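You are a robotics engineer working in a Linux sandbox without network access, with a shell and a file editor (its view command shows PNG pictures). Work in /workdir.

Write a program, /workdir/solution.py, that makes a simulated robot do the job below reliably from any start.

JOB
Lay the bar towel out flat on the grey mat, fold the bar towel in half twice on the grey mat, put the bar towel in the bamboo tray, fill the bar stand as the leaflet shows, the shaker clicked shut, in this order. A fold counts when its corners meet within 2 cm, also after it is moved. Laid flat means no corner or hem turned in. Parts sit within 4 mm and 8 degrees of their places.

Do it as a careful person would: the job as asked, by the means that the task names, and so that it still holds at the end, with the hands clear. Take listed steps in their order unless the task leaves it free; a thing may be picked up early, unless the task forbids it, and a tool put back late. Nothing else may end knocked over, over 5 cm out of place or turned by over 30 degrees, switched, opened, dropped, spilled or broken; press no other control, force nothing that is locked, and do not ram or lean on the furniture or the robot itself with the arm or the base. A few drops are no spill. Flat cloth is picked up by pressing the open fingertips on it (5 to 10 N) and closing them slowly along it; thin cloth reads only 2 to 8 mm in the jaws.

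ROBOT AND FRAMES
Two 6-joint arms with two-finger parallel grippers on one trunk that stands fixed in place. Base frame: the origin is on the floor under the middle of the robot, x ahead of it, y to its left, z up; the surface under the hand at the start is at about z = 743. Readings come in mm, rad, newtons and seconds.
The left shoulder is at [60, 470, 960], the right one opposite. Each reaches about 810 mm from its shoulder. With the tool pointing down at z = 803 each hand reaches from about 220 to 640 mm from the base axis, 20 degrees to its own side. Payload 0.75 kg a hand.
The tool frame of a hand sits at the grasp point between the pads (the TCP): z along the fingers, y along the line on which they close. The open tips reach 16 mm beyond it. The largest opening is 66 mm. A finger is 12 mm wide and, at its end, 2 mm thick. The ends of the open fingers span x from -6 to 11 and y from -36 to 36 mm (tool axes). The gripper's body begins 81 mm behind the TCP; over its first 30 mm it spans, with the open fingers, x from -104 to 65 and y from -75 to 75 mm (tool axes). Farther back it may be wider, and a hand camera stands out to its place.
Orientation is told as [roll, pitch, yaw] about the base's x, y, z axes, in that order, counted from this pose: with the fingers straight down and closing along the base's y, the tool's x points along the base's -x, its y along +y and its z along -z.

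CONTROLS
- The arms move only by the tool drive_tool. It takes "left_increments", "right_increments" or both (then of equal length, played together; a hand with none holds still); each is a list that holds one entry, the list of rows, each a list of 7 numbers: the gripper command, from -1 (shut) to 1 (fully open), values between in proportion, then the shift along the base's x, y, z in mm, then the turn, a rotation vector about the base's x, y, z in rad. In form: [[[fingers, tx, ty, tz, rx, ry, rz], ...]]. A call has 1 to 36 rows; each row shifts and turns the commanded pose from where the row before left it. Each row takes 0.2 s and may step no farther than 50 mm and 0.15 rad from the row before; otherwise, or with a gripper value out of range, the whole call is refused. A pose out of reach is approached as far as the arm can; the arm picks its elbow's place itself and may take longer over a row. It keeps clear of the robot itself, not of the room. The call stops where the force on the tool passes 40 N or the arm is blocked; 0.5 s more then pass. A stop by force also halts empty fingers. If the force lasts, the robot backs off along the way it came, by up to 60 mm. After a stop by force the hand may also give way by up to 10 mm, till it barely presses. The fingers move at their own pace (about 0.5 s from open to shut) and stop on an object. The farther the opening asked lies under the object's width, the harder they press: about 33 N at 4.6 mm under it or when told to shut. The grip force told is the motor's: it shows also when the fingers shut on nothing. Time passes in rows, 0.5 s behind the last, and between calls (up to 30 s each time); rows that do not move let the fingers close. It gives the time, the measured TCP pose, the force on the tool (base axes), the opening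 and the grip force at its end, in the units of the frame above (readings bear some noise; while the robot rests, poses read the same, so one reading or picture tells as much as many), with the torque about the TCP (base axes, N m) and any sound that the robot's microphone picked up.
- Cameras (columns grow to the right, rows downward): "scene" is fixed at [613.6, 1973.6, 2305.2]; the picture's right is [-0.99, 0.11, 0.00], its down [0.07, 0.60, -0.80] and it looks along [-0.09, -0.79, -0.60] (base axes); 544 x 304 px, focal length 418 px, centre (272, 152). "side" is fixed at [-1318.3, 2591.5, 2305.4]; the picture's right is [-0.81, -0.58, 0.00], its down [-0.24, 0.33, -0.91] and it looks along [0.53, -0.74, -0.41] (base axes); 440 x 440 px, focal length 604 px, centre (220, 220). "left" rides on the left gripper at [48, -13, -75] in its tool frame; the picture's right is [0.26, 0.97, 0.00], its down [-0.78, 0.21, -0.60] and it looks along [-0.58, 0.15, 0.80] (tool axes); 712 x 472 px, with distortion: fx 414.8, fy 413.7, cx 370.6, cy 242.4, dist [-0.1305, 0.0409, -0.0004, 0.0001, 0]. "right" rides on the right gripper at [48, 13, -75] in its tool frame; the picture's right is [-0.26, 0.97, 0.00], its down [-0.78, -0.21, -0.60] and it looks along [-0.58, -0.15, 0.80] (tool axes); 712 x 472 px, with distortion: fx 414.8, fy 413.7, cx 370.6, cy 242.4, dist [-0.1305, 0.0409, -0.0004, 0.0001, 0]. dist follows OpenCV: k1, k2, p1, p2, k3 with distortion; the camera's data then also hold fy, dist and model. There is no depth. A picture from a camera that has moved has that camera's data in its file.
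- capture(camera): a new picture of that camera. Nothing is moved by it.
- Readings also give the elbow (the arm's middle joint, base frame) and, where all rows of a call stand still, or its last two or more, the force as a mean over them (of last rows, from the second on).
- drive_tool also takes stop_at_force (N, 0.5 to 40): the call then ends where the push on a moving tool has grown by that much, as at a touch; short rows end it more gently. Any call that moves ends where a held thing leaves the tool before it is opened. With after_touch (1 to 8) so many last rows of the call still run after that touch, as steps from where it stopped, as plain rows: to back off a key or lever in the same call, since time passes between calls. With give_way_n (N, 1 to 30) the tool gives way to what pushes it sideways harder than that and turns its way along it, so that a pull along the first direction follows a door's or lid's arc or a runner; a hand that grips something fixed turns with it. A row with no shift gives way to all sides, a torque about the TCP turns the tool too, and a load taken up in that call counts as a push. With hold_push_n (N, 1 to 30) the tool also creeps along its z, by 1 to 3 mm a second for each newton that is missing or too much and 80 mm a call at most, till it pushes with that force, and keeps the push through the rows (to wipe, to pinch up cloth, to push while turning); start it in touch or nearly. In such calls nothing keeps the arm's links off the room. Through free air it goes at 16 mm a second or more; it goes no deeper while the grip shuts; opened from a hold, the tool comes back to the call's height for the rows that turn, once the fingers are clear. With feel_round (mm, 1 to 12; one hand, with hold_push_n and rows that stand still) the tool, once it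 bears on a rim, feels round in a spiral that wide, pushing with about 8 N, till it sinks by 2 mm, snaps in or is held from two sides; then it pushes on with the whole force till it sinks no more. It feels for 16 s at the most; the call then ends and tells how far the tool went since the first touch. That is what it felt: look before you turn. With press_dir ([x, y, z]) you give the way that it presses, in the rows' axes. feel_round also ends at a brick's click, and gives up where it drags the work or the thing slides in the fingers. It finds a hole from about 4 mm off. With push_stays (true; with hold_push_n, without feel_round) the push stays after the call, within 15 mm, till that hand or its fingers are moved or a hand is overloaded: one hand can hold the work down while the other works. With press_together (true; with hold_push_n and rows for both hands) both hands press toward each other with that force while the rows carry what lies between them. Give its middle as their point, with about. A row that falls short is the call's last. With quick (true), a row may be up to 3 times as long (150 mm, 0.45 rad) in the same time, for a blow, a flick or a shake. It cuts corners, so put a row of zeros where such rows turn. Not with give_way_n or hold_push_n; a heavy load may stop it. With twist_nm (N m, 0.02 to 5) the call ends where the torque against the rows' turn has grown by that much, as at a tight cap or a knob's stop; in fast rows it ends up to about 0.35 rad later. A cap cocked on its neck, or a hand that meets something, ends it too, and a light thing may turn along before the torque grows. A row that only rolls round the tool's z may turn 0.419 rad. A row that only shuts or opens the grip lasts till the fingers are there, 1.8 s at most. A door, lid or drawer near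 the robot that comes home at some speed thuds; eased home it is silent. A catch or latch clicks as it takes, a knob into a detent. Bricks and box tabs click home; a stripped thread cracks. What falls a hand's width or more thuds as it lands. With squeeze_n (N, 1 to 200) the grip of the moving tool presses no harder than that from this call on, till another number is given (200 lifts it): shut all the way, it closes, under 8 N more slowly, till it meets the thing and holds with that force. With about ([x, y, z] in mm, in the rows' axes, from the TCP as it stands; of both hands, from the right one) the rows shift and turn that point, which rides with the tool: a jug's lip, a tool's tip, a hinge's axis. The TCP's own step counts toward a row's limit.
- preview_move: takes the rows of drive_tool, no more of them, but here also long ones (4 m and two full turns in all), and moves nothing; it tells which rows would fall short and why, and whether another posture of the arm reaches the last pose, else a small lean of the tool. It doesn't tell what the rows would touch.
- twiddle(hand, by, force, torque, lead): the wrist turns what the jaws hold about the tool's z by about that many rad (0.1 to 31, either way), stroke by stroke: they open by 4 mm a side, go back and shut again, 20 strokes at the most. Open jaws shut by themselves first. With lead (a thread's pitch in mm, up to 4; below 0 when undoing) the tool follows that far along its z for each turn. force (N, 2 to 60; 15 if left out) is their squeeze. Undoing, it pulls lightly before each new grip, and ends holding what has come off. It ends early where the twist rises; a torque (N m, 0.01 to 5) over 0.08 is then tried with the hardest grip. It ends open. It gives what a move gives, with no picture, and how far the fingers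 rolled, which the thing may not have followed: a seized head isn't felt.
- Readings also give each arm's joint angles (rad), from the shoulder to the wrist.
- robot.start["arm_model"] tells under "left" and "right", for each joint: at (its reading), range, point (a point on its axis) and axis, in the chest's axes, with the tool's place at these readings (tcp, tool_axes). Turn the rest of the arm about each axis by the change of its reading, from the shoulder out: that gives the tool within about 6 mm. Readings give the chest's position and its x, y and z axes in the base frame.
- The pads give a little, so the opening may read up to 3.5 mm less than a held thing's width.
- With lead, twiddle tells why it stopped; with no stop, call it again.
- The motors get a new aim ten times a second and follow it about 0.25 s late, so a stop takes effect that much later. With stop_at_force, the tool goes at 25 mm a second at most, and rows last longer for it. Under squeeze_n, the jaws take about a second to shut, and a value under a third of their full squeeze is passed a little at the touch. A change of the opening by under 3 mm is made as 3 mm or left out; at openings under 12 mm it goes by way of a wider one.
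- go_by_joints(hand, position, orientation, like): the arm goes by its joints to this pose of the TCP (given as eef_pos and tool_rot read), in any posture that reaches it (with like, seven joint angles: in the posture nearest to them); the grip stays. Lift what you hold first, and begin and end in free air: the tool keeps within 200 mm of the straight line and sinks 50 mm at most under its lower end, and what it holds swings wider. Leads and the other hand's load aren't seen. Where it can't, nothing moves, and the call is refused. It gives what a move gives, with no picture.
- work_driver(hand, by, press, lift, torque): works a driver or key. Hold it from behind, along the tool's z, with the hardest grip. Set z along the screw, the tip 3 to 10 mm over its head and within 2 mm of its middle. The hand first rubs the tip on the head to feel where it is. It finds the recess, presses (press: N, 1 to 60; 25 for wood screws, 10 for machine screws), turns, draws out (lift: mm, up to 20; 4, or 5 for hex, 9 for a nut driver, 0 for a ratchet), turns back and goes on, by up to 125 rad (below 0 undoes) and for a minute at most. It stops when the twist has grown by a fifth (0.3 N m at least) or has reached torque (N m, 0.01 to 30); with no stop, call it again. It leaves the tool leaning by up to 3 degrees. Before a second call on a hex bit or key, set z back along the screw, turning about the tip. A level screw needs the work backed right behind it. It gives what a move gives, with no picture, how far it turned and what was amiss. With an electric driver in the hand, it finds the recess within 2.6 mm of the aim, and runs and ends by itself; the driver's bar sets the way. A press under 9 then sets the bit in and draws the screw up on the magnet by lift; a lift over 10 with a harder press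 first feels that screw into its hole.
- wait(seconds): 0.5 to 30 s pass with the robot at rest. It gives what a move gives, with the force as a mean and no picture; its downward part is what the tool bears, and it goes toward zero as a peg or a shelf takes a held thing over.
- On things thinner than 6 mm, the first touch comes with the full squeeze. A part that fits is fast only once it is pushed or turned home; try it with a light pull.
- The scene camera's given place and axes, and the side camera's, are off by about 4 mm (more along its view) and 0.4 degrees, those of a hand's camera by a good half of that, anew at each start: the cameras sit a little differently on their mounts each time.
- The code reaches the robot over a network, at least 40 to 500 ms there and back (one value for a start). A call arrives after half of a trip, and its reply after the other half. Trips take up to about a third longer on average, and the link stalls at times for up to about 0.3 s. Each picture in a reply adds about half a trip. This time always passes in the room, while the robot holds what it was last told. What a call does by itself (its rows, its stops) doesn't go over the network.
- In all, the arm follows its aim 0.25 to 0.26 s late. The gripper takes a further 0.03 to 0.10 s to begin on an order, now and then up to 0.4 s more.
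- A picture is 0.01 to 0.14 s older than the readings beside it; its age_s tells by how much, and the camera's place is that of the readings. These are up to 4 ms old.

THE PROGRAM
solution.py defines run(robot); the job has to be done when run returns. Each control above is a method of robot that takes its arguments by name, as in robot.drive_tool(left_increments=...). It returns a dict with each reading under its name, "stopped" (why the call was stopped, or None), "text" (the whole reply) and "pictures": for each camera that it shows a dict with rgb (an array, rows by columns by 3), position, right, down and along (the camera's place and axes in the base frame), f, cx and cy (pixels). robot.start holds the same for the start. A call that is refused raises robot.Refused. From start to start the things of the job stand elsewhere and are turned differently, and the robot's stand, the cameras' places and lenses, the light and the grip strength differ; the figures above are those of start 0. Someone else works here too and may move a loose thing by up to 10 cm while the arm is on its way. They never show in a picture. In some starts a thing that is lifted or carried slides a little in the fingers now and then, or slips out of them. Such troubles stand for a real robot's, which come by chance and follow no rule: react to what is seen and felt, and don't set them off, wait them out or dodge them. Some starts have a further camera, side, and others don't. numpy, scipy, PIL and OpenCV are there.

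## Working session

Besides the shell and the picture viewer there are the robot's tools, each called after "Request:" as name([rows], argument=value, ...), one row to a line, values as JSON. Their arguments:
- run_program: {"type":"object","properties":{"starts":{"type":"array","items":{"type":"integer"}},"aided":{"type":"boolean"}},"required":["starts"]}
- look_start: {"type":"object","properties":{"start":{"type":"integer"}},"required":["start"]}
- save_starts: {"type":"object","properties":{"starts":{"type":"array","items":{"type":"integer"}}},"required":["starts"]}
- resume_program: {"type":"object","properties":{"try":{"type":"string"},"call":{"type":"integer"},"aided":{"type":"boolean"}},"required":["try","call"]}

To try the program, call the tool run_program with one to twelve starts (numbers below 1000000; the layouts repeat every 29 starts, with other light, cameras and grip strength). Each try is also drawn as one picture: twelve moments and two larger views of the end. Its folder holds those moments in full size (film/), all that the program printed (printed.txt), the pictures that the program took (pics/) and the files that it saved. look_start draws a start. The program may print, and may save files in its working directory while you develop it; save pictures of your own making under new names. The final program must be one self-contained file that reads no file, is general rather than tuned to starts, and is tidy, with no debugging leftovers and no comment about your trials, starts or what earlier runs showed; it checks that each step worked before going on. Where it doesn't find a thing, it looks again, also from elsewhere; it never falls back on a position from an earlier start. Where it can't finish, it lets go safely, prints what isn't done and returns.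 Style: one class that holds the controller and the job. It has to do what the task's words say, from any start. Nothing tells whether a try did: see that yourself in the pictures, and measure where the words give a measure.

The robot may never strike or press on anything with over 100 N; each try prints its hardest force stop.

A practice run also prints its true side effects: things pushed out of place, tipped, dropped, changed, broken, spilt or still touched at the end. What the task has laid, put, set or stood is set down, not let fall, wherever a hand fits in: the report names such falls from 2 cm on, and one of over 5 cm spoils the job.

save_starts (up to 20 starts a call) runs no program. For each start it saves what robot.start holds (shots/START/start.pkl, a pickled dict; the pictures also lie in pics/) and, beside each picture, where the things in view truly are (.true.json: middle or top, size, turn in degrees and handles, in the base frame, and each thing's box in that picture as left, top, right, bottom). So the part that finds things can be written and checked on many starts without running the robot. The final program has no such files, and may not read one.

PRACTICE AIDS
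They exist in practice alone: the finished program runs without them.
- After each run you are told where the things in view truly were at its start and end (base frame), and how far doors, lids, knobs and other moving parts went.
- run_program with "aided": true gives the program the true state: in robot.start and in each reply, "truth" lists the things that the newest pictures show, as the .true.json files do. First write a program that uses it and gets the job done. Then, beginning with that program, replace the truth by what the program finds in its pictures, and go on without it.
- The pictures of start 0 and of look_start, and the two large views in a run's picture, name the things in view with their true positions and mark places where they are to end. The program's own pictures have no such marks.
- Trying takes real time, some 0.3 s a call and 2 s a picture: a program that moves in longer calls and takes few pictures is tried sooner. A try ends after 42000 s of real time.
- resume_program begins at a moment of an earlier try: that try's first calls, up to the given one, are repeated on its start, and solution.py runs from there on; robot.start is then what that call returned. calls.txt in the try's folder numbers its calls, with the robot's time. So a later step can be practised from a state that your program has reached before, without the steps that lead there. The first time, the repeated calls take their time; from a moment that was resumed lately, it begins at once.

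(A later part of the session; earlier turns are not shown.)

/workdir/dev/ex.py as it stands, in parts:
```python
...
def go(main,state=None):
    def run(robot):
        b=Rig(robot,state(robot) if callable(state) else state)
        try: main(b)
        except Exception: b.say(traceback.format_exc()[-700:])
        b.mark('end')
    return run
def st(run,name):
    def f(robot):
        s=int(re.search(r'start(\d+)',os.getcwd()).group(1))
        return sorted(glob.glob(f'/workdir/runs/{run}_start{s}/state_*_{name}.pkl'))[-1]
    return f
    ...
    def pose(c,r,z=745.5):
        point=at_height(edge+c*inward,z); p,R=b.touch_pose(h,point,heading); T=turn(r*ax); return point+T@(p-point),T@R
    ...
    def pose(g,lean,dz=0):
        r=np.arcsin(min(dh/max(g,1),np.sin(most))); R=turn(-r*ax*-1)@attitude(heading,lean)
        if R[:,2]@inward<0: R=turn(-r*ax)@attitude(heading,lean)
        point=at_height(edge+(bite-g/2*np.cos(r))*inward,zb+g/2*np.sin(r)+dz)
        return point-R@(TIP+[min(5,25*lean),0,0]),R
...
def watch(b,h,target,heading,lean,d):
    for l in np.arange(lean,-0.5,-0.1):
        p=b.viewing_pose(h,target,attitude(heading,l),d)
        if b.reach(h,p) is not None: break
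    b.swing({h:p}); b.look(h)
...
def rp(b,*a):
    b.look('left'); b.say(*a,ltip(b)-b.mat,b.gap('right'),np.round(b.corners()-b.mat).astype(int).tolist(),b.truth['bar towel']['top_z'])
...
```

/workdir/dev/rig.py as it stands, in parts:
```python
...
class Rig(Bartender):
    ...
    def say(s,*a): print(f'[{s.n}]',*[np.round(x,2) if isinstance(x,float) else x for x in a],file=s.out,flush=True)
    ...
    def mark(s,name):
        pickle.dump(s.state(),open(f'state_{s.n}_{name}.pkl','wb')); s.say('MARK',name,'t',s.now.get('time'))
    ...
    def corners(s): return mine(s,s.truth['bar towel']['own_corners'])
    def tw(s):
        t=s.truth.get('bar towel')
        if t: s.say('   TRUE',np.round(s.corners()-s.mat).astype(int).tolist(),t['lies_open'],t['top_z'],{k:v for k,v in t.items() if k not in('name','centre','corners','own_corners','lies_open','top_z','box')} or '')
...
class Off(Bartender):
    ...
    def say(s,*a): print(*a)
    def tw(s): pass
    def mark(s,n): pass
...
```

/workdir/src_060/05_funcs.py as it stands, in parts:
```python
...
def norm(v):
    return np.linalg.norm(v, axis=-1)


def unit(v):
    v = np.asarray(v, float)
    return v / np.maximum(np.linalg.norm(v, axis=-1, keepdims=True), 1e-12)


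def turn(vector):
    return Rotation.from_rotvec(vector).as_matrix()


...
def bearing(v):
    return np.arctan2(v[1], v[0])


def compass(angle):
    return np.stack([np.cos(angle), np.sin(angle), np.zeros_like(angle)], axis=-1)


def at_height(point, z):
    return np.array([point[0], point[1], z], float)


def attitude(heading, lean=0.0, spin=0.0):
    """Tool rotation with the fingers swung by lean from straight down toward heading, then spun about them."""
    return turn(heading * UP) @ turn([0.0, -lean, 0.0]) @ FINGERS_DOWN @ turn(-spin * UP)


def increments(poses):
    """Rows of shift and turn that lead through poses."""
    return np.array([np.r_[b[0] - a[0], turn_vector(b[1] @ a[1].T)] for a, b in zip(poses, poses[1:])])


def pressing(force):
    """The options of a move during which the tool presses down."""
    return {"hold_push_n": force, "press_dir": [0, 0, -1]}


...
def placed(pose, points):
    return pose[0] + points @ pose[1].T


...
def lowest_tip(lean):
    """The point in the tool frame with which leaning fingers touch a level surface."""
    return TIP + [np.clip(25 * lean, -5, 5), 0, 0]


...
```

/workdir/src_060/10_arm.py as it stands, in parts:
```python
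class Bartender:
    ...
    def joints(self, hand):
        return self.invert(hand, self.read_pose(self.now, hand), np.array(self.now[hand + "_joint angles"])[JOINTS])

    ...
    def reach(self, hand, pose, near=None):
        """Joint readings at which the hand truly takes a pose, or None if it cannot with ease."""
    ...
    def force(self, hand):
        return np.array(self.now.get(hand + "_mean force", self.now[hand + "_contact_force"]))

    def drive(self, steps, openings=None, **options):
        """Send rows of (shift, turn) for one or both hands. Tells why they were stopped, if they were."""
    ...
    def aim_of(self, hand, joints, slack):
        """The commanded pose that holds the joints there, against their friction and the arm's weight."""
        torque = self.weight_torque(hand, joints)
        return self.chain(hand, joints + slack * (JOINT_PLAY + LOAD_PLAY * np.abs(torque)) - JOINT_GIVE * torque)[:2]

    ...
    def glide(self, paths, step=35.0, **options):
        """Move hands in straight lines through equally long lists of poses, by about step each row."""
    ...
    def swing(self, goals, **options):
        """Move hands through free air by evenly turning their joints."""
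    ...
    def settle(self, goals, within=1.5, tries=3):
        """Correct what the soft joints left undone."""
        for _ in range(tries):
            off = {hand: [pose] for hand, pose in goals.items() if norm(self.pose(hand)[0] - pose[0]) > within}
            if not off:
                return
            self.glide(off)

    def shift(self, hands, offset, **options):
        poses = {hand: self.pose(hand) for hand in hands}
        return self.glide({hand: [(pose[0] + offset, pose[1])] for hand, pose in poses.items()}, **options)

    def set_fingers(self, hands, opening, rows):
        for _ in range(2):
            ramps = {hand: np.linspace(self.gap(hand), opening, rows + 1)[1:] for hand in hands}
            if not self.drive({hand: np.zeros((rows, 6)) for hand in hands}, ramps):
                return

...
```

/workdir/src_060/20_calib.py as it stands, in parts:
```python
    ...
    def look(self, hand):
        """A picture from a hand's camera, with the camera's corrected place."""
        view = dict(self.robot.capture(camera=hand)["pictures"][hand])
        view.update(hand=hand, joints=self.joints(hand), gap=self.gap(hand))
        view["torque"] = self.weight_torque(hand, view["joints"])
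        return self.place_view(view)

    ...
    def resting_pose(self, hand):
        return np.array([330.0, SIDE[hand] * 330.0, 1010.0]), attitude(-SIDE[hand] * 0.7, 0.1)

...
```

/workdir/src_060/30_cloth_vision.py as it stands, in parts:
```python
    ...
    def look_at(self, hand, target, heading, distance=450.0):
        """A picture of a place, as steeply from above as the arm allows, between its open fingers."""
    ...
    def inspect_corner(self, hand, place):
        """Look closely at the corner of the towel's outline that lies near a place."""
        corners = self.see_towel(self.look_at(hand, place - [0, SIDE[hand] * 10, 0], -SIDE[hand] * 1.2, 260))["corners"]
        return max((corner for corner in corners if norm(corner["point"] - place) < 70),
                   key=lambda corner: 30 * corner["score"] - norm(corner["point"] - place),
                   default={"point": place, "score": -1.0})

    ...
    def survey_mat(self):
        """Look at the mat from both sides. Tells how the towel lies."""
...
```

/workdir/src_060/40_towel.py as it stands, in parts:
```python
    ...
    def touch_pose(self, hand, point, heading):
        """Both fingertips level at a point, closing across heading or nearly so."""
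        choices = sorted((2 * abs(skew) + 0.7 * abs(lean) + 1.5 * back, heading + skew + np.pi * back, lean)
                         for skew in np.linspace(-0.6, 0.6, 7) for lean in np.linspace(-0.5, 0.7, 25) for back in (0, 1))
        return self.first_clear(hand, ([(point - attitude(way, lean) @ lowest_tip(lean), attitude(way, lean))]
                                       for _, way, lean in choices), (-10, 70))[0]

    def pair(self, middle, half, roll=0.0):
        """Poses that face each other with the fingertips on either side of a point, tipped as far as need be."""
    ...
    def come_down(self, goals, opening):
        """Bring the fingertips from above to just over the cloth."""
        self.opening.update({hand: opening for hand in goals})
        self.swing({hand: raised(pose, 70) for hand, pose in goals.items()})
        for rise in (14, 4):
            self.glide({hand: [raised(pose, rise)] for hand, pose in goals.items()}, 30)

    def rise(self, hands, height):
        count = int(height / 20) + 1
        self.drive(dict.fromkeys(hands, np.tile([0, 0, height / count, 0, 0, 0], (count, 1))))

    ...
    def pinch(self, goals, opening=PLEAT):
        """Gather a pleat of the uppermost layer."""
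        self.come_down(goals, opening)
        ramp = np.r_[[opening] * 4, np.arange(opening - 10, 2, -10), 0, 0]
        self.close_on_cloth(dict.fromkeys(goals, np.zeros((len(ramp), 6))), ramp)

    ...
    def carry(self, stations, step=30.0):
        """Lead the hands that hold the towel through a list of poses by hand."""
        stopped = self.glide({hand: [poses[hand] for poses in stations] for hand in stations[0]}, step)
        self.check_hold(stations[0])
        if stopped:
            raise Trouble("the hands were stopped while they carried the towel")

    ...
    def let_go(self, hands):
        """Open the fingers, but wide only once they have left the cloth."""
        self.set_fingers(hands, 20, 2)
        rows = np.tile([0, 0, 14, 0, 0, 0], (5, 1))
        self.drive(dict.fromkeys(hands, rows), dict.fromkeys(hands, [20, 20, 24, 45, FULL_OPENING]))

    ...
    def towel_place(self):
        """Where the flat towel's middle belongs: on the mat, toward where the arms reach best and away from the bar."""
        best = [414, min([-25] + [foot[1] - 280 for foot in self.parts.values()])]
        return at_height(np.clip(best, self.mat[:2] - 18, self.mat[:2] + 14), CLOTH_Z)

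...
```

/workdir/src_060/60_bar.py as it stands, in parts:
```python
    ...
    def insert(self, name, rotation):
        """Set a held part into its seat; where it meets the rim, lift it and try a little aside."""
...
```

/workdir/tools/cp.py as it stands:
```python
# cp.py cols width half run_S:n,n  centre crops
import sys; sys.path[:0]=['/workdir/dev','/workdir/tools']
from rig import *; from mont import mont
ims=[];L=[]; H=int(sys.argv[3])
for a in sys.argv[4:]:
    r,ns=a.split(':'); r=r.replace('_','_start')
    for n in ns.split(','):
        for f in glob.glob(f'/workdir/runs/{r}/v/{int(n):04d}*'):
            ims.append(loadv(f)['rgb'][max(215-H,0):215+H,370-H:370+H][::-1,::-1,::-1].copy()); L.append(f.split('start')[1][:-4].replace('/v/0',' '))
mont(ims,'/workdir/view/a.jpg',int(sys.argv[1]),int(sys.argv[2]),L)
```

```bash
cd /workdir
cat >> dev/ex.py <<'E'
def sp(tip,roll,w,spin=0.0):
    R=turn([roll,0,0])@attitude(-spin)
    return np.array(tip,float)-R@(TIP-[0,w/2,0]),R
def lt(b): return placed(b.pose('right'),TIP-[0,b.gap('right')/2,0])
def glide_open(b,h,poses,ws):
    q=b.joints(h); tr=[]
    for p in poses:
        q=b.reach(h,p,q); tr.append(q)
    slack=b.slack[h]; last=b.joints(h); aims=[b.aim_of(h,last,slack)]
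    for j in tr:
        slack=np.clip(slack+(j-last)*4/JOINT_PLAY,-1,1); aims.append(b.aim_of(h,j,slack)); last=j
    b.drive({h:increments(aims)},{h:np.array(ws)}); b.slack[h]=slack
def smove(b,a,c,n):
    # a,c = (x,y,z,roll,w,spin)
    S=np.linspace(a,c,n+1)[1:]
    glide_open(b,'right',[sp(s[:3],*s[3:]) for s in S],S[:,4])
def fold1k(b,towel,rho=0.65):
    half,along=169,towel['axes'][:,1]
    R=turn([rho,0,0])@attitude(-np.pi/2)
    b.pinch({'left':b.touch_pose('left',towel['middle']+half*along,bearing(-along)),'right':(towel['middle']-(half-6)*along-R@lowest_tip(-rho),R)},PLEAT)
    place=b.towel_place()
    b.carry([b.pair(place+[x,0,z],half)|{'right':(place+[x,-half+6,z]-R@lowest_tip(-rho),R)} for x,z in((0,170),(60,135),(-10,60),(-70,20),(-100,6))],20)
    b.let_go(['left']); b.mark('f1k')
def press_at(b,h,p,heading,w=0):
    b.come_down({h:b.touch_pose(h,at_height(p,CLOTH_Z),heading)},w)
def stroke(b,h,p,q,f,w=14):
    press_at(b,h,p,bearing(p-q),w); n=int(norm(q-p)/7)+1
    b.drive({h:np.r_[np.zeros((3,6)),np.tile(np.r_[at_height(q-p,0)/n,0,0,0],(n,1))]},**pressing(f)); b.say('stroke',b.tip(h)-q,b.force(h),b.now['stopped']); b.rise([h],60)
def pin(b,h,p,f=12):
    press_at(b,h,p,-SIDE[h]*np.pi/2,50); b.drive({h:np.zeros((5,6))},push_stays=True,**pressing(f))
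def insp(b,h,p):
    c=b.inspect_corner(h,at_height(p,CLOTH_Z)); b.say('corner',h,round(c['score'],2)); b.tw(); return c
E
cat > solution.py <<'E'
import sys; sys.path.insert(0,'/workdir/dev')
from ex import *
def A(b):
    fold1k(b,b.survey_mat()); t=b.tip('right')
    watch(b,'left',t+[30,0,0],-0.55,0.5,230)
    a=np.r_[t[0],t[1],MAT_Z+8,0.8,2,0.7]
    b.glide({'right':[sp(a[:3],*a[3:])]}); rp(b,'spun')
    for d,rest,n in (([0,3,-2],[0.8,36,0.3],6),([22,2,0],[0.8,36,0.0],6),([22,2,0],[0.8,36,0.0],6),([0,0,4],[0.75,0,0],8)):
        c=np.r_[a[:3]+d,rest]; smove(b,a,c,n); a=c; rp(b,'step')
    b.shift(['right'],[0,5,50]); rp(b,'up'); b.look('right')
def B(b):
    T=b.survey_mat(); C=b.corners(); m=T['middle']
    for h in HANDS:
        c=at_height(C[(C@[-1,SIDE[h],0]).argmax()],CLOTH_Z); d=unit([1,-SIDE[h],0])
        b.swing({OTHER[h]:b.resting_pose(OTHER[h])}); insp(b,h,c)
        stroke(b,h,c+25*d,c+12*d,4); insp(b,h,c); b.swing({h:b.resting_pose(h)})
        pin(b,OTHER[h],c+260*unit(m-c))
        stroke(b,h,c+55*d,c-25*d,2); b.rise([OTHER[h]],60); b.swing({OTHER[h]:b.resting_pose(OTHER[h])}); insp(b,h,c)
if os.getcwd().endswith('start1'): run=go(A,st('049','flat'))
else: run=go(B,'/workdir/runs/060_start36/state_147_laid.pkl')
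E
ls runs/060_start36/state_1*
```

```text
runs/060_start36/state_1007_laid.pkl
runs/060_start36/state_1037_laid.pkl
runs/060_start36/state_1067_laid.pkl
runs/060_start36/state_108_laid.pkl
runs/060_start36/state_1097_laid.pkl
runs/060_start36/state_1127_laid.pkl
runs/060_start36/state_1169_W.pkl
runs/060_start36/state_1181_laid.pkl
runs/060_start36/state_1217_laid.pkl
runs/060_start36/state_1247_laid.pkl
runs/060_start36/state_1277_laid.pkl
runs/060_start36/state_1307_laid.pkl
runs/060_start36/state_1337_laid.pkl
runs/060_start36/state_1393_W.pkl
runs/060_start36/state_1405_laid.pkl
runs/060_start36/state_1435_laid.pkl
runs/060_start36/state_1479_end.pkl
runs/060_start36/state_147_laid.pkl
runs/060_start36/state_177_laid.pkl
```

Request:
resume_program(try="049_start1", call=119, aided=true)

```text
start 1: the program ran to its end; ended at 257 s after 26 calls; force stops 0; side effects: bar towel is still touched; picture: runs/062_start1/film.png
truly, at the start (base frame, mm): bar towel middle [650.0, -393.0, 761.0], its own corners [[687.0, -448.0, 741.0], [747.0, -376.0, 745.0], [728.0, -349.0, 749.0], [567.0, -476.0, 741.0]], 19% lying open; grey mat top [456.0, -30.0, 743.0], turned -90.0 degrees; towel tray top [389.0, -443.0, 746.0], turned -94.0 degrees; bamboo bar stand middle [540.0, 317.0, 755.0], turned -4.0 degrees; gold shaker tin middle [551.0, 453.0, 790.0], turned -63.0 degrees; gold jigger middle [271.0, 284.0, 777.0], turned -27.0 degrees; small bitters bottle middle [371.0, 284.0, 785.0], turned 106.0 degrees; wooden muddler middle [351.0, 413.0, 802.0], turned -104.0 degrees; gold strainer dome middle [380.0, 490.0, 764.0], turned -163.0 degrees; gold shaker cap middle [298.0, 353.0, 751.0], turned 153.0 degrees; bamboo tray middle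 [389.0, -443.0, 751.0], turned -94.0 degrees
truly, at the end (base frame, mm): bar towel middle [399.0, -34.0, 755.0], its own corners [[450.0, 148.0, 746.0], [450.0, 154.0, 744.0], [450.0, -220.0, 750.0], [442.0, -218.0, 761.0]], 41% lying open; grey mat top [456.0, -30.0, 743.0], turned -90.0 degrees; towel tray top [389.0, -443.0, 746.0], turned -94.0 degrees; bamboo bar stand middle [540.0, 317.0, 755.0], turned -4.0 degrees; gold shaker tin middle [551.0, 453.0, 790.0], turned -63.0 degrees; gold jigger middle [271.0, 284.0, 777.0], turned -27.0 degrees; small bitters bottle middle [371.0, 284.0, 785.0], turned 106.0 degrees; wooden muddler middle [351.0, 413.0, 802.0], turned -104.0 degrees; gold strainer dome middle [380.0, 490.0, 764.0], turned -163.0 degrees; gold shaker cap middle [298.0, 353.0, 751.0], turned 153.0 degrees; bamboo tray middle [389.0, -443.0, 751.0], turned -94.0 degrees
```

Request:
resume_program(try="060_start36", call=147, aided=true)

```text
start 36: the program ran to its end; ended at 305 s after 51 calls; force stops 0; side effects: none; picture: runs/063_start36/film.png
truly, at the start (base frame, mm): bar towel middle [628.0, -363.0, 759.0], its own corners [[649.0, -423.0, 741.0], [735.0, -376.0, 762.0], [731.0, -336.0, 753.0], [536.0, -448.0, 741.0]], 22% lying open; grey mat top [406.0, -30.0, 743.0], turned -90.0 degrees; towel tray top [331.0, -431.0, 746.0], turned -87.0 degrees; bamboo bar stand middle [560.0, 375.0, 755.0], turned -62.0 degrees; gold shaker tin middle [309.0, 459.0, 790.0], turned 8.0 degrees; gold jigger middle [305.0, 235.0, 777.0], turned 109.0 degrees; small bitters bottle middle [520.0, 221.0, 785.0], turned 57.0 degrees; wooden muddler middle [285.0, 357.0, 802.0], turned -82.0 degrees; gold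 strainer dome middle [362.0, 344.0, 764.0], turned -34.0 degrees; gold shaker cap middle [275.0, 307.0, 751.0], turned -90.0 degrees; bamboo tray middle [331.0, -431.0, 751.0], turned -87.0 degrees
truly, at the end (base frame, mm): bar towel middle [379.0, -54.0, 745.0], its own corners [[250.0, 123.0, 752.0], [527.0, 126.0, 744.0], [491.0, -240.0, 747.0], [236.0, -227.0, 760.0]], 92% lying open; grey mat top [406.0, -30.0, 743.0], turned -90.0 degrees; towel tray top [331.0, -431.0, 746.0], turned -87.0 degrees; bamboo bar stand middle [560.0, 375.0, 755.0], turned -62.0 degrees; gold shaker tin middle [309.0, 459.0, 790.0], turned 8.0 degrees; gold jigger middle [305.0, 235.0, 777.0], turned 109.0 degrees; small bitters bottle middle [520.0, 221.0, 785.0], turned 57.0 degrees; wooden muddler middle [285.0, 357.0, 802.0], turned -82.0 degrees; gold strainer dome middle [362.0, 344.0, 764.0], turned -34.0 degrees; gold shaker cap middle [275.0, 307.0, 751.0], turned -90.0 degrees; bamboo tray middle [331.0, -431.0, 751.0], turned -87.0 degrees
```

```bash
cd /workdir; cat runs/062_start1/out.txt runs/063_start36/out.txt
```

```text
[122] RECT [274. 371.] 7.0
[122]    TRUE [[119, 186, 1], [-155, 191, 1], [-160, -180, 6], [115, -189, 1]] 0.98 751.0 
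[127] pinch {'left': 2.6, 'right': 2.0}
[130] MARK f1k t 242.1
[134] spun [-122.6 -158.6    6.1] 2.0 [[3, 180, 3], [3, 186, 1], [-14, -190, 5], [-26, -192, 7]] 767.0
[136] step [-122.6 -158.4    3.1] 35.6 [[3, 180, 3], [3, 186, 1], [-13, -190, 3], [-23, -193, 4]] 771.0
[138] step [ -98.8 -153.6    6. ] 35.6 [[3, 180, 3], [3, 186, 1], [-13, -190, 2], [-20, -193, 3]] 778.0
[140] step [ -76.6 -150.9    4.5] 35.6 [[3, 180, 3], [3, 186, 1], [-7, -186, 11], [-14, -186, 20]] 784.0
[142] step [ -75.3 -154.4    7.5] 2.3 [[-6, 178, 3], [-6, 184, 1], [-7, -188, 10], [-13, -189, 19]] 782.0
[144] up [ -72.1 -148.4   58.8] 2.3 [[-6, 178, 3], [-6, 184, 1], [-4, -188, 10], [-11, -185, 22]] 827.0
[145] MARK end t 257.1
[150] RECT [273. 369.] 12.0
[150]    TRUE [[-142, 164, 15], [127, 167, 1], [118, -209, 6], [-144, -203, 18]] 0.98 761.0 
[153] corner left 0.47
[153]    TRUE [[-142, 164, 15], [127, 167, 1], [118, -209, 6], [-144, -203, 18]] 0.98 761.0 
[157] stroke [ 9.9 -7.9  0.9] [ 7.1 -9.6  9.8] None
[160] corner left 0.55
[160]    TRUE [[-144, 177, 13], [122, 169, 1], [115, -206, 5], [-148, -194, 18]] 0.98 761.0 
[169] stroke [-5.2  9.8 -0.5] [ 1.8 -4.3 -3.4] None
[174] corner left 0.58
[174]    TRUE [[-146, 177, 13], [122, 169, 1], [115, -206, 5], [-148, -194, 18]] 0.98 761.0 
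[177] corner right -0.1
[177]    TRUE [[-146, 177, 13], [122, 169, 1], [115, -206, 5], [-148, -194, 18]] 0.98 761.0 
[181] stroke [4.6 2.2 1.3] [5.9 6.5 5.1] None
[184] corner right 0.28
[184]    TRUE [[-149, 172, 14], [122, 168, 1], [110, -208, 5], [-156, -200, 18]] 0.99 761.0 
[193] stroke [3.8 1.3 0.9] [6.2 5.7 4.1] None
[198] corner right 0.4
[198]    TRUE [[-158, 151, 9], [119, 157, 1], [87, -209, 4], [-168, -199, 17]] 0.92 761.0 
[198] MARK end t 304.6
```

```bash
cd /workdir && python3 tools/cp.py 3 420 190 062_1:134,136,138,140,142,144; cp view/a.jpg view/b.jpg; python3 tools/cp.py 6 240 130 063_36:153,160,174,177,184,198
```

```text
(no output)
```

View /workdir/view/b.jpg

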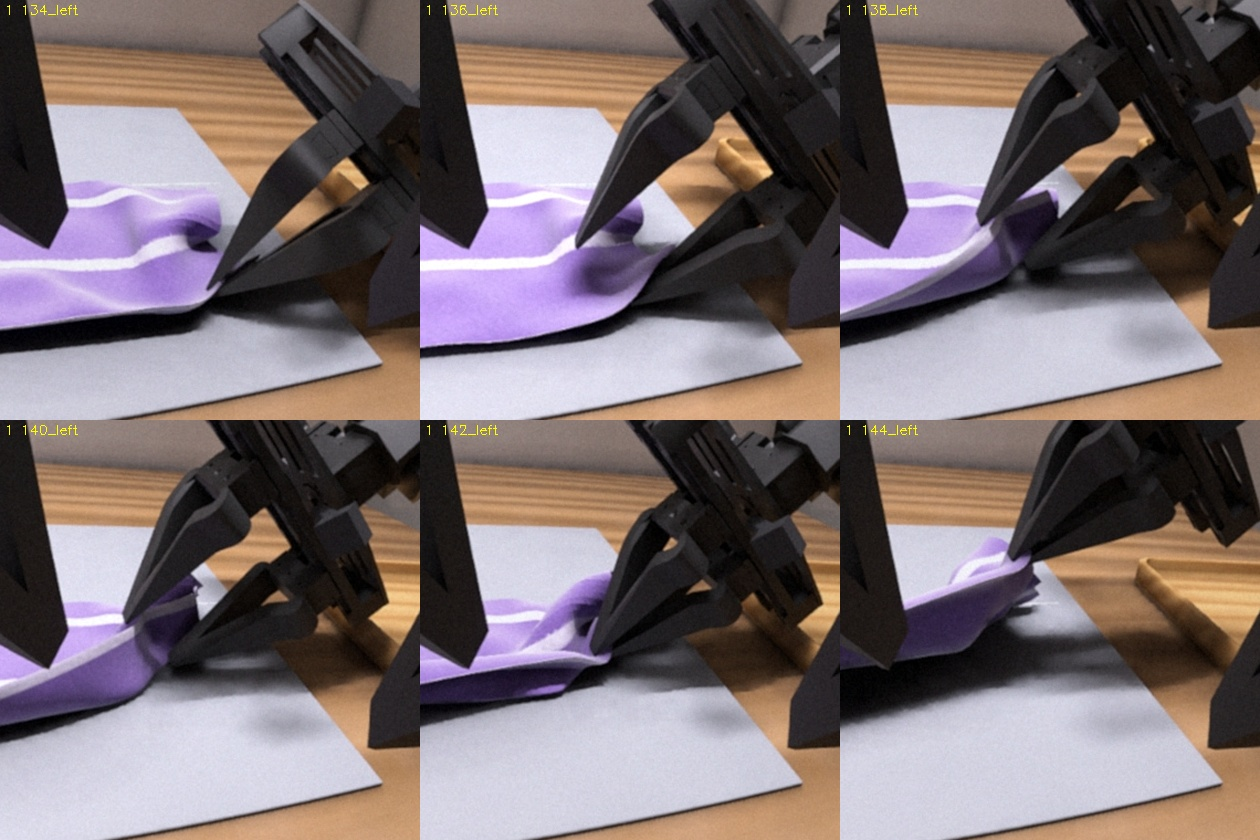

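View /workdir/view/a.jpg

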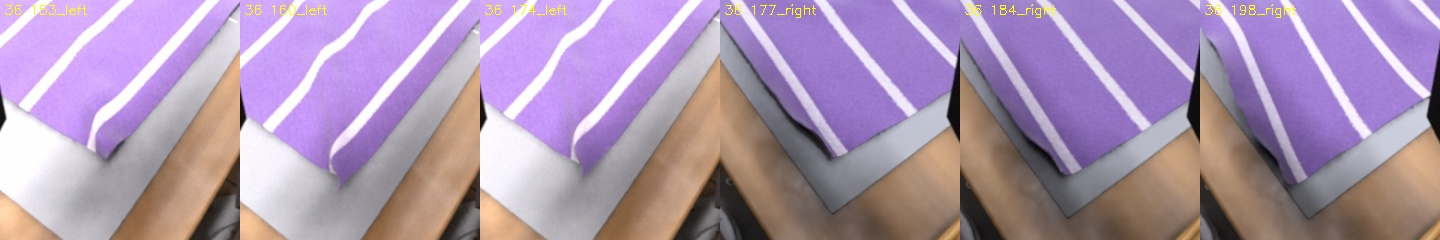

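```bash
cd /workdir
cat > solution.py <<'E'
import sys; sys.path.insert(0,'/workdir/dev')
from ex import *
def A(b):
    T=b.survey_mat(); along=T['axes'][:,1]; rho=0.65; h='right'
    R=turn([rho,0,0])@attitude(-np.pi/2); P=lambda p:(p-R@lowest_tip(-rho),R)
    p=T['middle']-160*along
    watch(b,'left',p+[0,0,10],-0.9,0.5,250)
    ramp=np.r_[[66]*4,np.arange(56,2,-10),0,0,0]
    b.come_down({h:P(p)},66)
    for k in range(2):
        b.drive({h:np.zeros((len(ramp),6))},{h:ramp},**pressing(5)); rp(b,'closed',b.now['stopped'])
        if k==0:
            b.rise([h],22); b.glide({h:[P(p+9*UP)]}); b.set_fingers([h],66,4); rp(b,'open')
    b.rise([h],25); rp(b,'up')
    b.look_at('left',T['middle']+170*along,-1.3,280)
    b.pinch({'left':b.touch_pose('left',T['middle']+169*along,bearing(-along))},PLEAT)
    place=b.towel_place()
    b.carry([b.pair(place+[x,0,z],169)|{h:sp(place+[xr,-160,zr],r,2,s)} for x,z,xr,zr,r,s in((0,170,0,130,.7,1.3),(60,135,65,95,.75,1.2),(-10,60,10,35,.8,1.0),(-70,20,-35,14,.8,.8),(-100,6,-55,8,.8,.7))],20)
    b.let_go(['left']); t=b.tip(h)
    watch(b,'left',t,-0.55,0.5,230); rp(b,'laid')
    a=np.r_[t[0],t[1],MAT_Z+8,0.8,2,0.7]
    for d,rest,n in (([0,0,-2],[0.8,30,0.6],4),([0,2,0],[0.8,30,0.0],6),([0,0,2],[0.78,0,0],8)):
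        c=np.r_[a[:3]+d,rest]; smove(b,a,c,n); a=c; rp(b,'step')
    b.shift([h],[0,5,50]); rp(b,'up'); b.look(h)
run=go(A,st('049','flat'))
E
```

```text
(no output)
```

Request:
resume_program(try="049_start1", call=119, aided=true)

```text
start 1: the program ran to its end; ended at 279 s after 40 calls; force stops 0; side effects: bar towel is still touched; picture: runs/064_start1/film.png
truly, at the start (base frame, mm): bar towel middle [650.0, -393.0, 761.0], its own corners [[687.0, -448.0, 741.0], [747.0, -376.0, 745.0], [728.0, -349.0, 749.0], [567.0, -476.0, 741.0]], 19% lying open; grey mat top [456.0, -30.0, 743.0], turned -90.0 degrees; towel tray top [389.0, -443.0, 746.0], turned -94.0 degrees; bamboo bar stand middle [540.0, 317.0, 755.0], turned -4.0 degrees; gold shaker tin middle [551.0, 453.0, 790.0], turned -63.0 degrees; gold jigger middle [271.0, 284.0, 777.0], turned -27.0 degrees; small bitters bottle middle [371.0, 284.0, 785.0], turned 106.0 degrees; wooden muddler middle [351.0, 413.0, 802.0], turned -104.0 degrees; gold strainer dome middle [380.0, 490.0, 764.0], turned -163.0 degrees; gold shaker cap middle [298.0, 353.0, 751.0], turned 153.0 degrees; bamboo tray middle [389.0, -443.0, 751.0], turned -94.0 degrees
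truly, at the end (base frame, mm): bar towel middle [416.0, -27.0, 756.0], its own corners [[456.0, 164.0, 746.0], [456.0, 166.0, 744.0], [456.0, -199.0, 744.0], [463.0, -199.0, 744.0]], 47% lying open; grey mat top [456.0, -30.0, 743.0], turned -90.0 degrees; towel tray top [389.0, -443.0, 746.0], turned -94.0 degrees; bamboo bar stand middle [540.0, 317.0, 755.0], turned -4.0 degrees; gold shaker tin middle [551.0, 453.0, 790.0], turned -63.0 degrees; gold jigger middle [271.0, 284.0, 777.0], turned -27.0 degrees; small bitters bottle middle [371.0, 284.0, 785.0], turned 106.0 degrees; wooden muddler middle [351.0, 413.0, 802.0], turned -104.0 degrees; gold strainer dome middle [380.0, 490.0, 764.0], turned -163.0 degrees; gold shaker cap middle [298.0, 353.0, 751.0], turned 153.0 degrees; bamboo tray middle [389.0, -443.0, 751.0], turned -94.0 degrees
```

```bash
cd /workdir && cat > tools/show.sh <<'E'
#!/bin/bash
# show.sh cols width half : last run's out + crops of the pictures logged by rp
d=$(ls -d /workdir/runs/* | tail -1); cat $d/out.txt | grep -v -e RECT -e MARK
ns=$(grep -v -e RECT -e TRUE $d/out.txt | grep '\]\]' | sed 's/^\[\([0-9]*\)\].*/\1/' | paste -sd,)
python3 /workdir/tools/cp.py $1 $2 $3 $(basename $d | sed 's/start//'):$ns
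E
chmod +x tools/show.sh; tools/show.sh 5 310 190
```

```text
[122]    TRUE [[119, 186, 1], [-155, 191, 1], [-160, -180, 6], [115, -189, 1]] 0.98 751.0 
[129] closed None [ -18.2 -150.6    4.7] 2.3 [[119, 186, 1], [-157, 188, 1], [-129, -188, 1], [103, -191, 1]] 761.0
[133] open [ -54.8 -152.5   12.1] 66.0 [[120, 184, 1], [-157, 188, 1], [-129, -188, 1], [99, -192, 1]] 772.0
[135] closed None [ -20.1 -150.5    5.1] 2.0 [[120, 184, 1], [-157, 188, 1], [-130, -188, 1], [99, -192, 1]] 764.0
[137] up [ -22.1 -152.7   12.8] 2.0 [[120, 183, 1], [-157, 188, 1], [-130, -188, 1], [97, -193, 1]] 772.0
[144] pinch {'left': 2.3}
[150] laid [ -72.  -157.3    6.5] 2.0 [[1, 197, 2], [0, 197, 1], [0, -168, 1], [8, -168, 1]] 774.0
[152] step [ -75.5 -158.6    3.8] 30.4 [[1, 197, 2], [0, 197, 1], [0, -168, 1], [8, -168, 1]] 774.0
[154] step [ -66.6 -155.     4.4] 30.4 [[1, 197, 2], [0, 197, 1], [0, -168, 1], [8, -168, 1]] 779.0
[156] step [ -70.6 -153.8    7. ] 2.3 [[1, 196, 2], [0, 197, 1], [1, -168, 1], [8, -168, 1]] 779.0
[158] up [ -69.9 -151.    55.1] 2.3 [[0, 194, 3], [0, 196, 1], [0, -169, 1], [7, -169, 1]] 827.0
```

View /workdir/view/a.jpg

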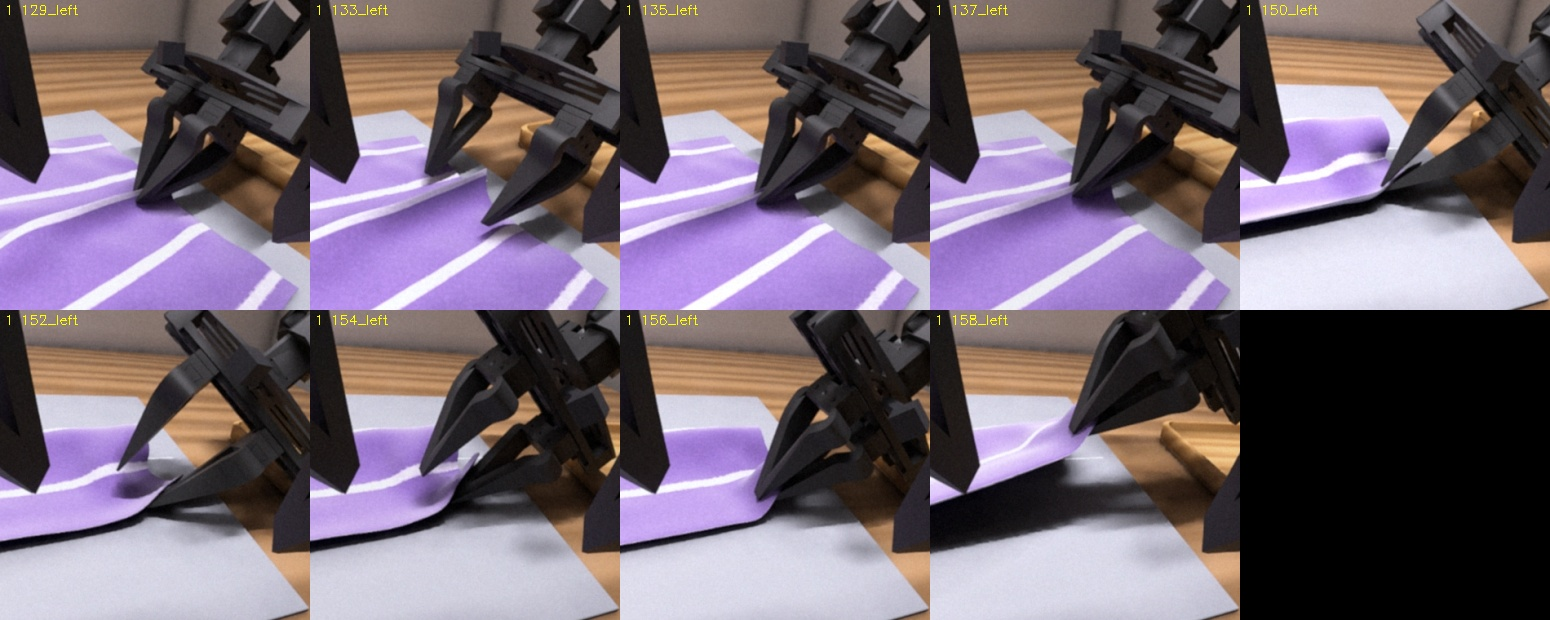

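```bash
cd /workdir
cat >> dev/ex.py <<'E'
def ypose(h,tip,lean,yaw):
    R=turn(yaw*UP)@turn([-SIDE[h]*lean,0,0])@attitude(-np.pi/2)
    return np.array(tip,float)-R@TIP,R
def rq(b,*a):
    b.look('right'); b.say(*a,b.tip('right')-b.mat,b.tip('left')-b.mat,b.gap('right'),b.gap('left'),np.round(b.corners()-b.mat).astype(int).tolist(),b.truth['bar towel']['top_z'])
def handover(b,yaw=0.3,up=(75,18,88),down=44):
    h='right'; t0=b.tip(h); u=compass(yaw+np.pi/2); t=at_height(t0,MAT_Z)+up
    b.glide({h:[ypose(h,t0+[15,3,40],0.65,0.1),ypose(h,t,0.65,yaw)]},15); t=b.tip(h); rp(b,'lifted')
    l=t+27*u+2*UP; b.opening['left']=44
    b.swing({'left':ypose('left',l+50*u+50*UP,1.0,yaw)}); b.glide({'left':[ypose('left',l,1.0,yaw)]},12); b.settle({'left':ypose('left',l,1.0,yaw)},2.5,1)
    b.set_fingers(['left'],0,4); rq(b,'taken')
    b.set_fingers([h],34,2); rq(b,'open')
    b.glide({h:[ypose(h,t-down*UP+6*u,0.9,yaw)]},10); rq(b,'slid')
    b.set_fingers([h],0,4); rq(b,'closed')
    b.set_fingers(['left'],30,2); b.glide({'left':[ypose('left',l+30*u+60*UP,1.0,yaw)]},20)
    a=np.r_[t0[0]+50,t0[1],MAT_Z+8,0.8,2,0.7]
    watch(b,'left',a[:3],-0.55,0.5,250); rp(b,'free')
    b.glide({h:[sp(a[:3]+[8,5,20],.85,2,.9),sp(a[:3],*a[3:])]},15); rp(b,'laid')
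    for d,rest,n in (([0,0,-2],[0.8,30,0.6],4),([0,2,0],[0.8,30,0.0],6),([0,0,2],[0.78,0,0],8)):
        c=np.r_[a[:3]+d,rest]; smove(b,a,c,n); a=c
    rp(b,'pivoted')
    b.shift([h],[0,0,60]); rp(b,'up'); rq(b,'up')
E
cat > solution.py <<'E'
import sys; sys.path.insert(0,'/workdir/dev')
from ex import *
def A(b):
    fold1k(b,b.survey_mat()); watch(b,'left',b.tip('right')+[50,30,40],-0.55,0.5,280)
    handover(b)
run=go(A,st('049','flat'))
E
```

```text
(no output)
```

Request:
resume_program(try="049_start1", call=119, aided=true)

```text
start 1: the program ran to its end; ended at 276 s after 41 calls; force stops 0; side effects: bar towel is still touched; picture: runs/065_start1/film.png
truly, at the start (base frame, mm): bar towel middle [650.0, -393.0, 761.0], its own corners [[687.0, -448.0, 741.0], [747.0, -376.0, 745.0], [728.0, -349.0, 749.0], [567.0, -476.0, 741.0]], 19% lying open; grey mat top [456.0, -30.0, 743.0], turned -90.0 degrees; towel tray top [389.0, -443.0, 746.0], turned -94.0 degrees; bamboo bar stand middle [540.0, 317.0, 755.0], turned -4.0 degrees; gold shaker tin middle [551.0, 453.0, 790.0], turned -63.0 degrees; gold jigger middle [271.0, 284.0, 777.0], turned -27.0 degrees; small bitters bottle middle [371.0, 284.0, 785.0], turned 106.0 degrees; wooden muddler middle [351.0, 413.0, 802.0], turned -104.0 degrees; gold strainer dome middle [380.0, 490.0, 764.0], turned -163.0 degrees; gold shaker cap middle [298.0, 353.0, 751.0], turned 153.0 degrees; bamboo tray middle [389.0, -443.0, 751.0], turned -94.0 degrees
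truly, at the end (base frame, mm): bar towel middle [395.0, -56.0, 765.0], its own corners [[456.0, 125.0, 746.0], [456.0, 131.0, 745.0], [451.0, -237.0, 793.0], [453.0, -243.0, 797.0]], 47% lying open; grey mat top [456.0, -30.0, 743.0], turned -90.0 degrees; towel tray top [389.0, -443.0, 746.0], turned -94.0 degrees; bamboo bar stand middle [540.0, 317.0, 755.0], turned -4.0 degrees; gold shaker tin middle [551.0, 453.0, 790.0], turned -63.0 degrees; gold jigger middle [271.0, 284.0, 777.0], turned -27.0 degrees; small bitters bottle middle [371.0, 284.0, 785.0], turned 106.0 degrees; wooden muddler middle [351.0, 413.0, 802.0], turned -104.0 degrees; gold strainer dome middle [380.0, 490.0, 764.0], turned -163.0 degrees; gold shaker cap middle [298.0, 353.0, 751.0], turned 153.0 degrees; bamboo tray middle [389.0, -443.0, 751.0], turned -94.0 degrees
```

```bash
cd /workdir; tools/show.sh 5 310 215
```

```text
[122]    TRUE [[119, 186, 1], [-155, 191, 1], [-160, -180, 6], [115, -189, 1]] 0.98 751.0 
[128] pinch {'left': 2.3, 'right': 2.0}
[135] lifted [ -51.  -140.8   88.1] 2.0 [[4, 183, 3], [5, 188, 1], [-6, -189, 1], [-6, -192, 3]] 843.0
[140] taken [ -47.3 -140.    88.1] [ -54.8 -115.    89.3] 2.0 1.7 [[4, 183, 3], [4, 188, 1], [-6, -189, 1], [-6, -192, 3]] 843.0
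[142] open [ -47.  -140.9   87.7] [ -54.9 -115.    89.3] 34.0 1.7 [[4, 183, 3], [4, 188, 1], [-6, -189, 1], [-6, -192, 3]] 847.0
[144] slid [ -49.7 -134.9   46. ] [ -54.9 -115.    89.3] 34.0 1.7 [[4, 183, 3], [4, 188, 1], [-6, -189, 1], [-6, -192, 3]] 847.0
[146] closed [ -50.3 -134.1   44.6] [ -54.9 -115.1   89.3] 2.3 1.7 [[4, 183, 3], [4, 188, 1], [-6, -189, 1], [-6, -192, 3]] 849.0
[151] free [ -53.3 -135.1   44.7] 2.3 [[4, 183, 3], [4, 188, 1], [-6, -189, 1], [-6, -192, 3]] 851.0
[153] laid [ -69.6 -158.4   10.2] 2.3 [[-1, 170, 3], [-1, 176, 2], [-2, -196, 1], [7, -199, 1]] 811.0
[157] pivoted [ -71.4 -156.8    6.8] 2.3 [[-1, 170, 3], [-1, 176, 2], [2, -197, 7], [7, -203, 8]] 786.0
[159] up [ -70.3 -158.8   64.6] 2.0 [[0, 155, 3], [0, 161, 2], [-4, -207, 50], [-3, -213, 53]] 843.0
[160] up [ -70.4 -156.6   66.7] [-191.6 -109.6   95. ] 2.0 29.7 [[0, 155, 3], [0, 161, 2], [-4, -207, 50], [-2, -213, 54]] 844.0
```

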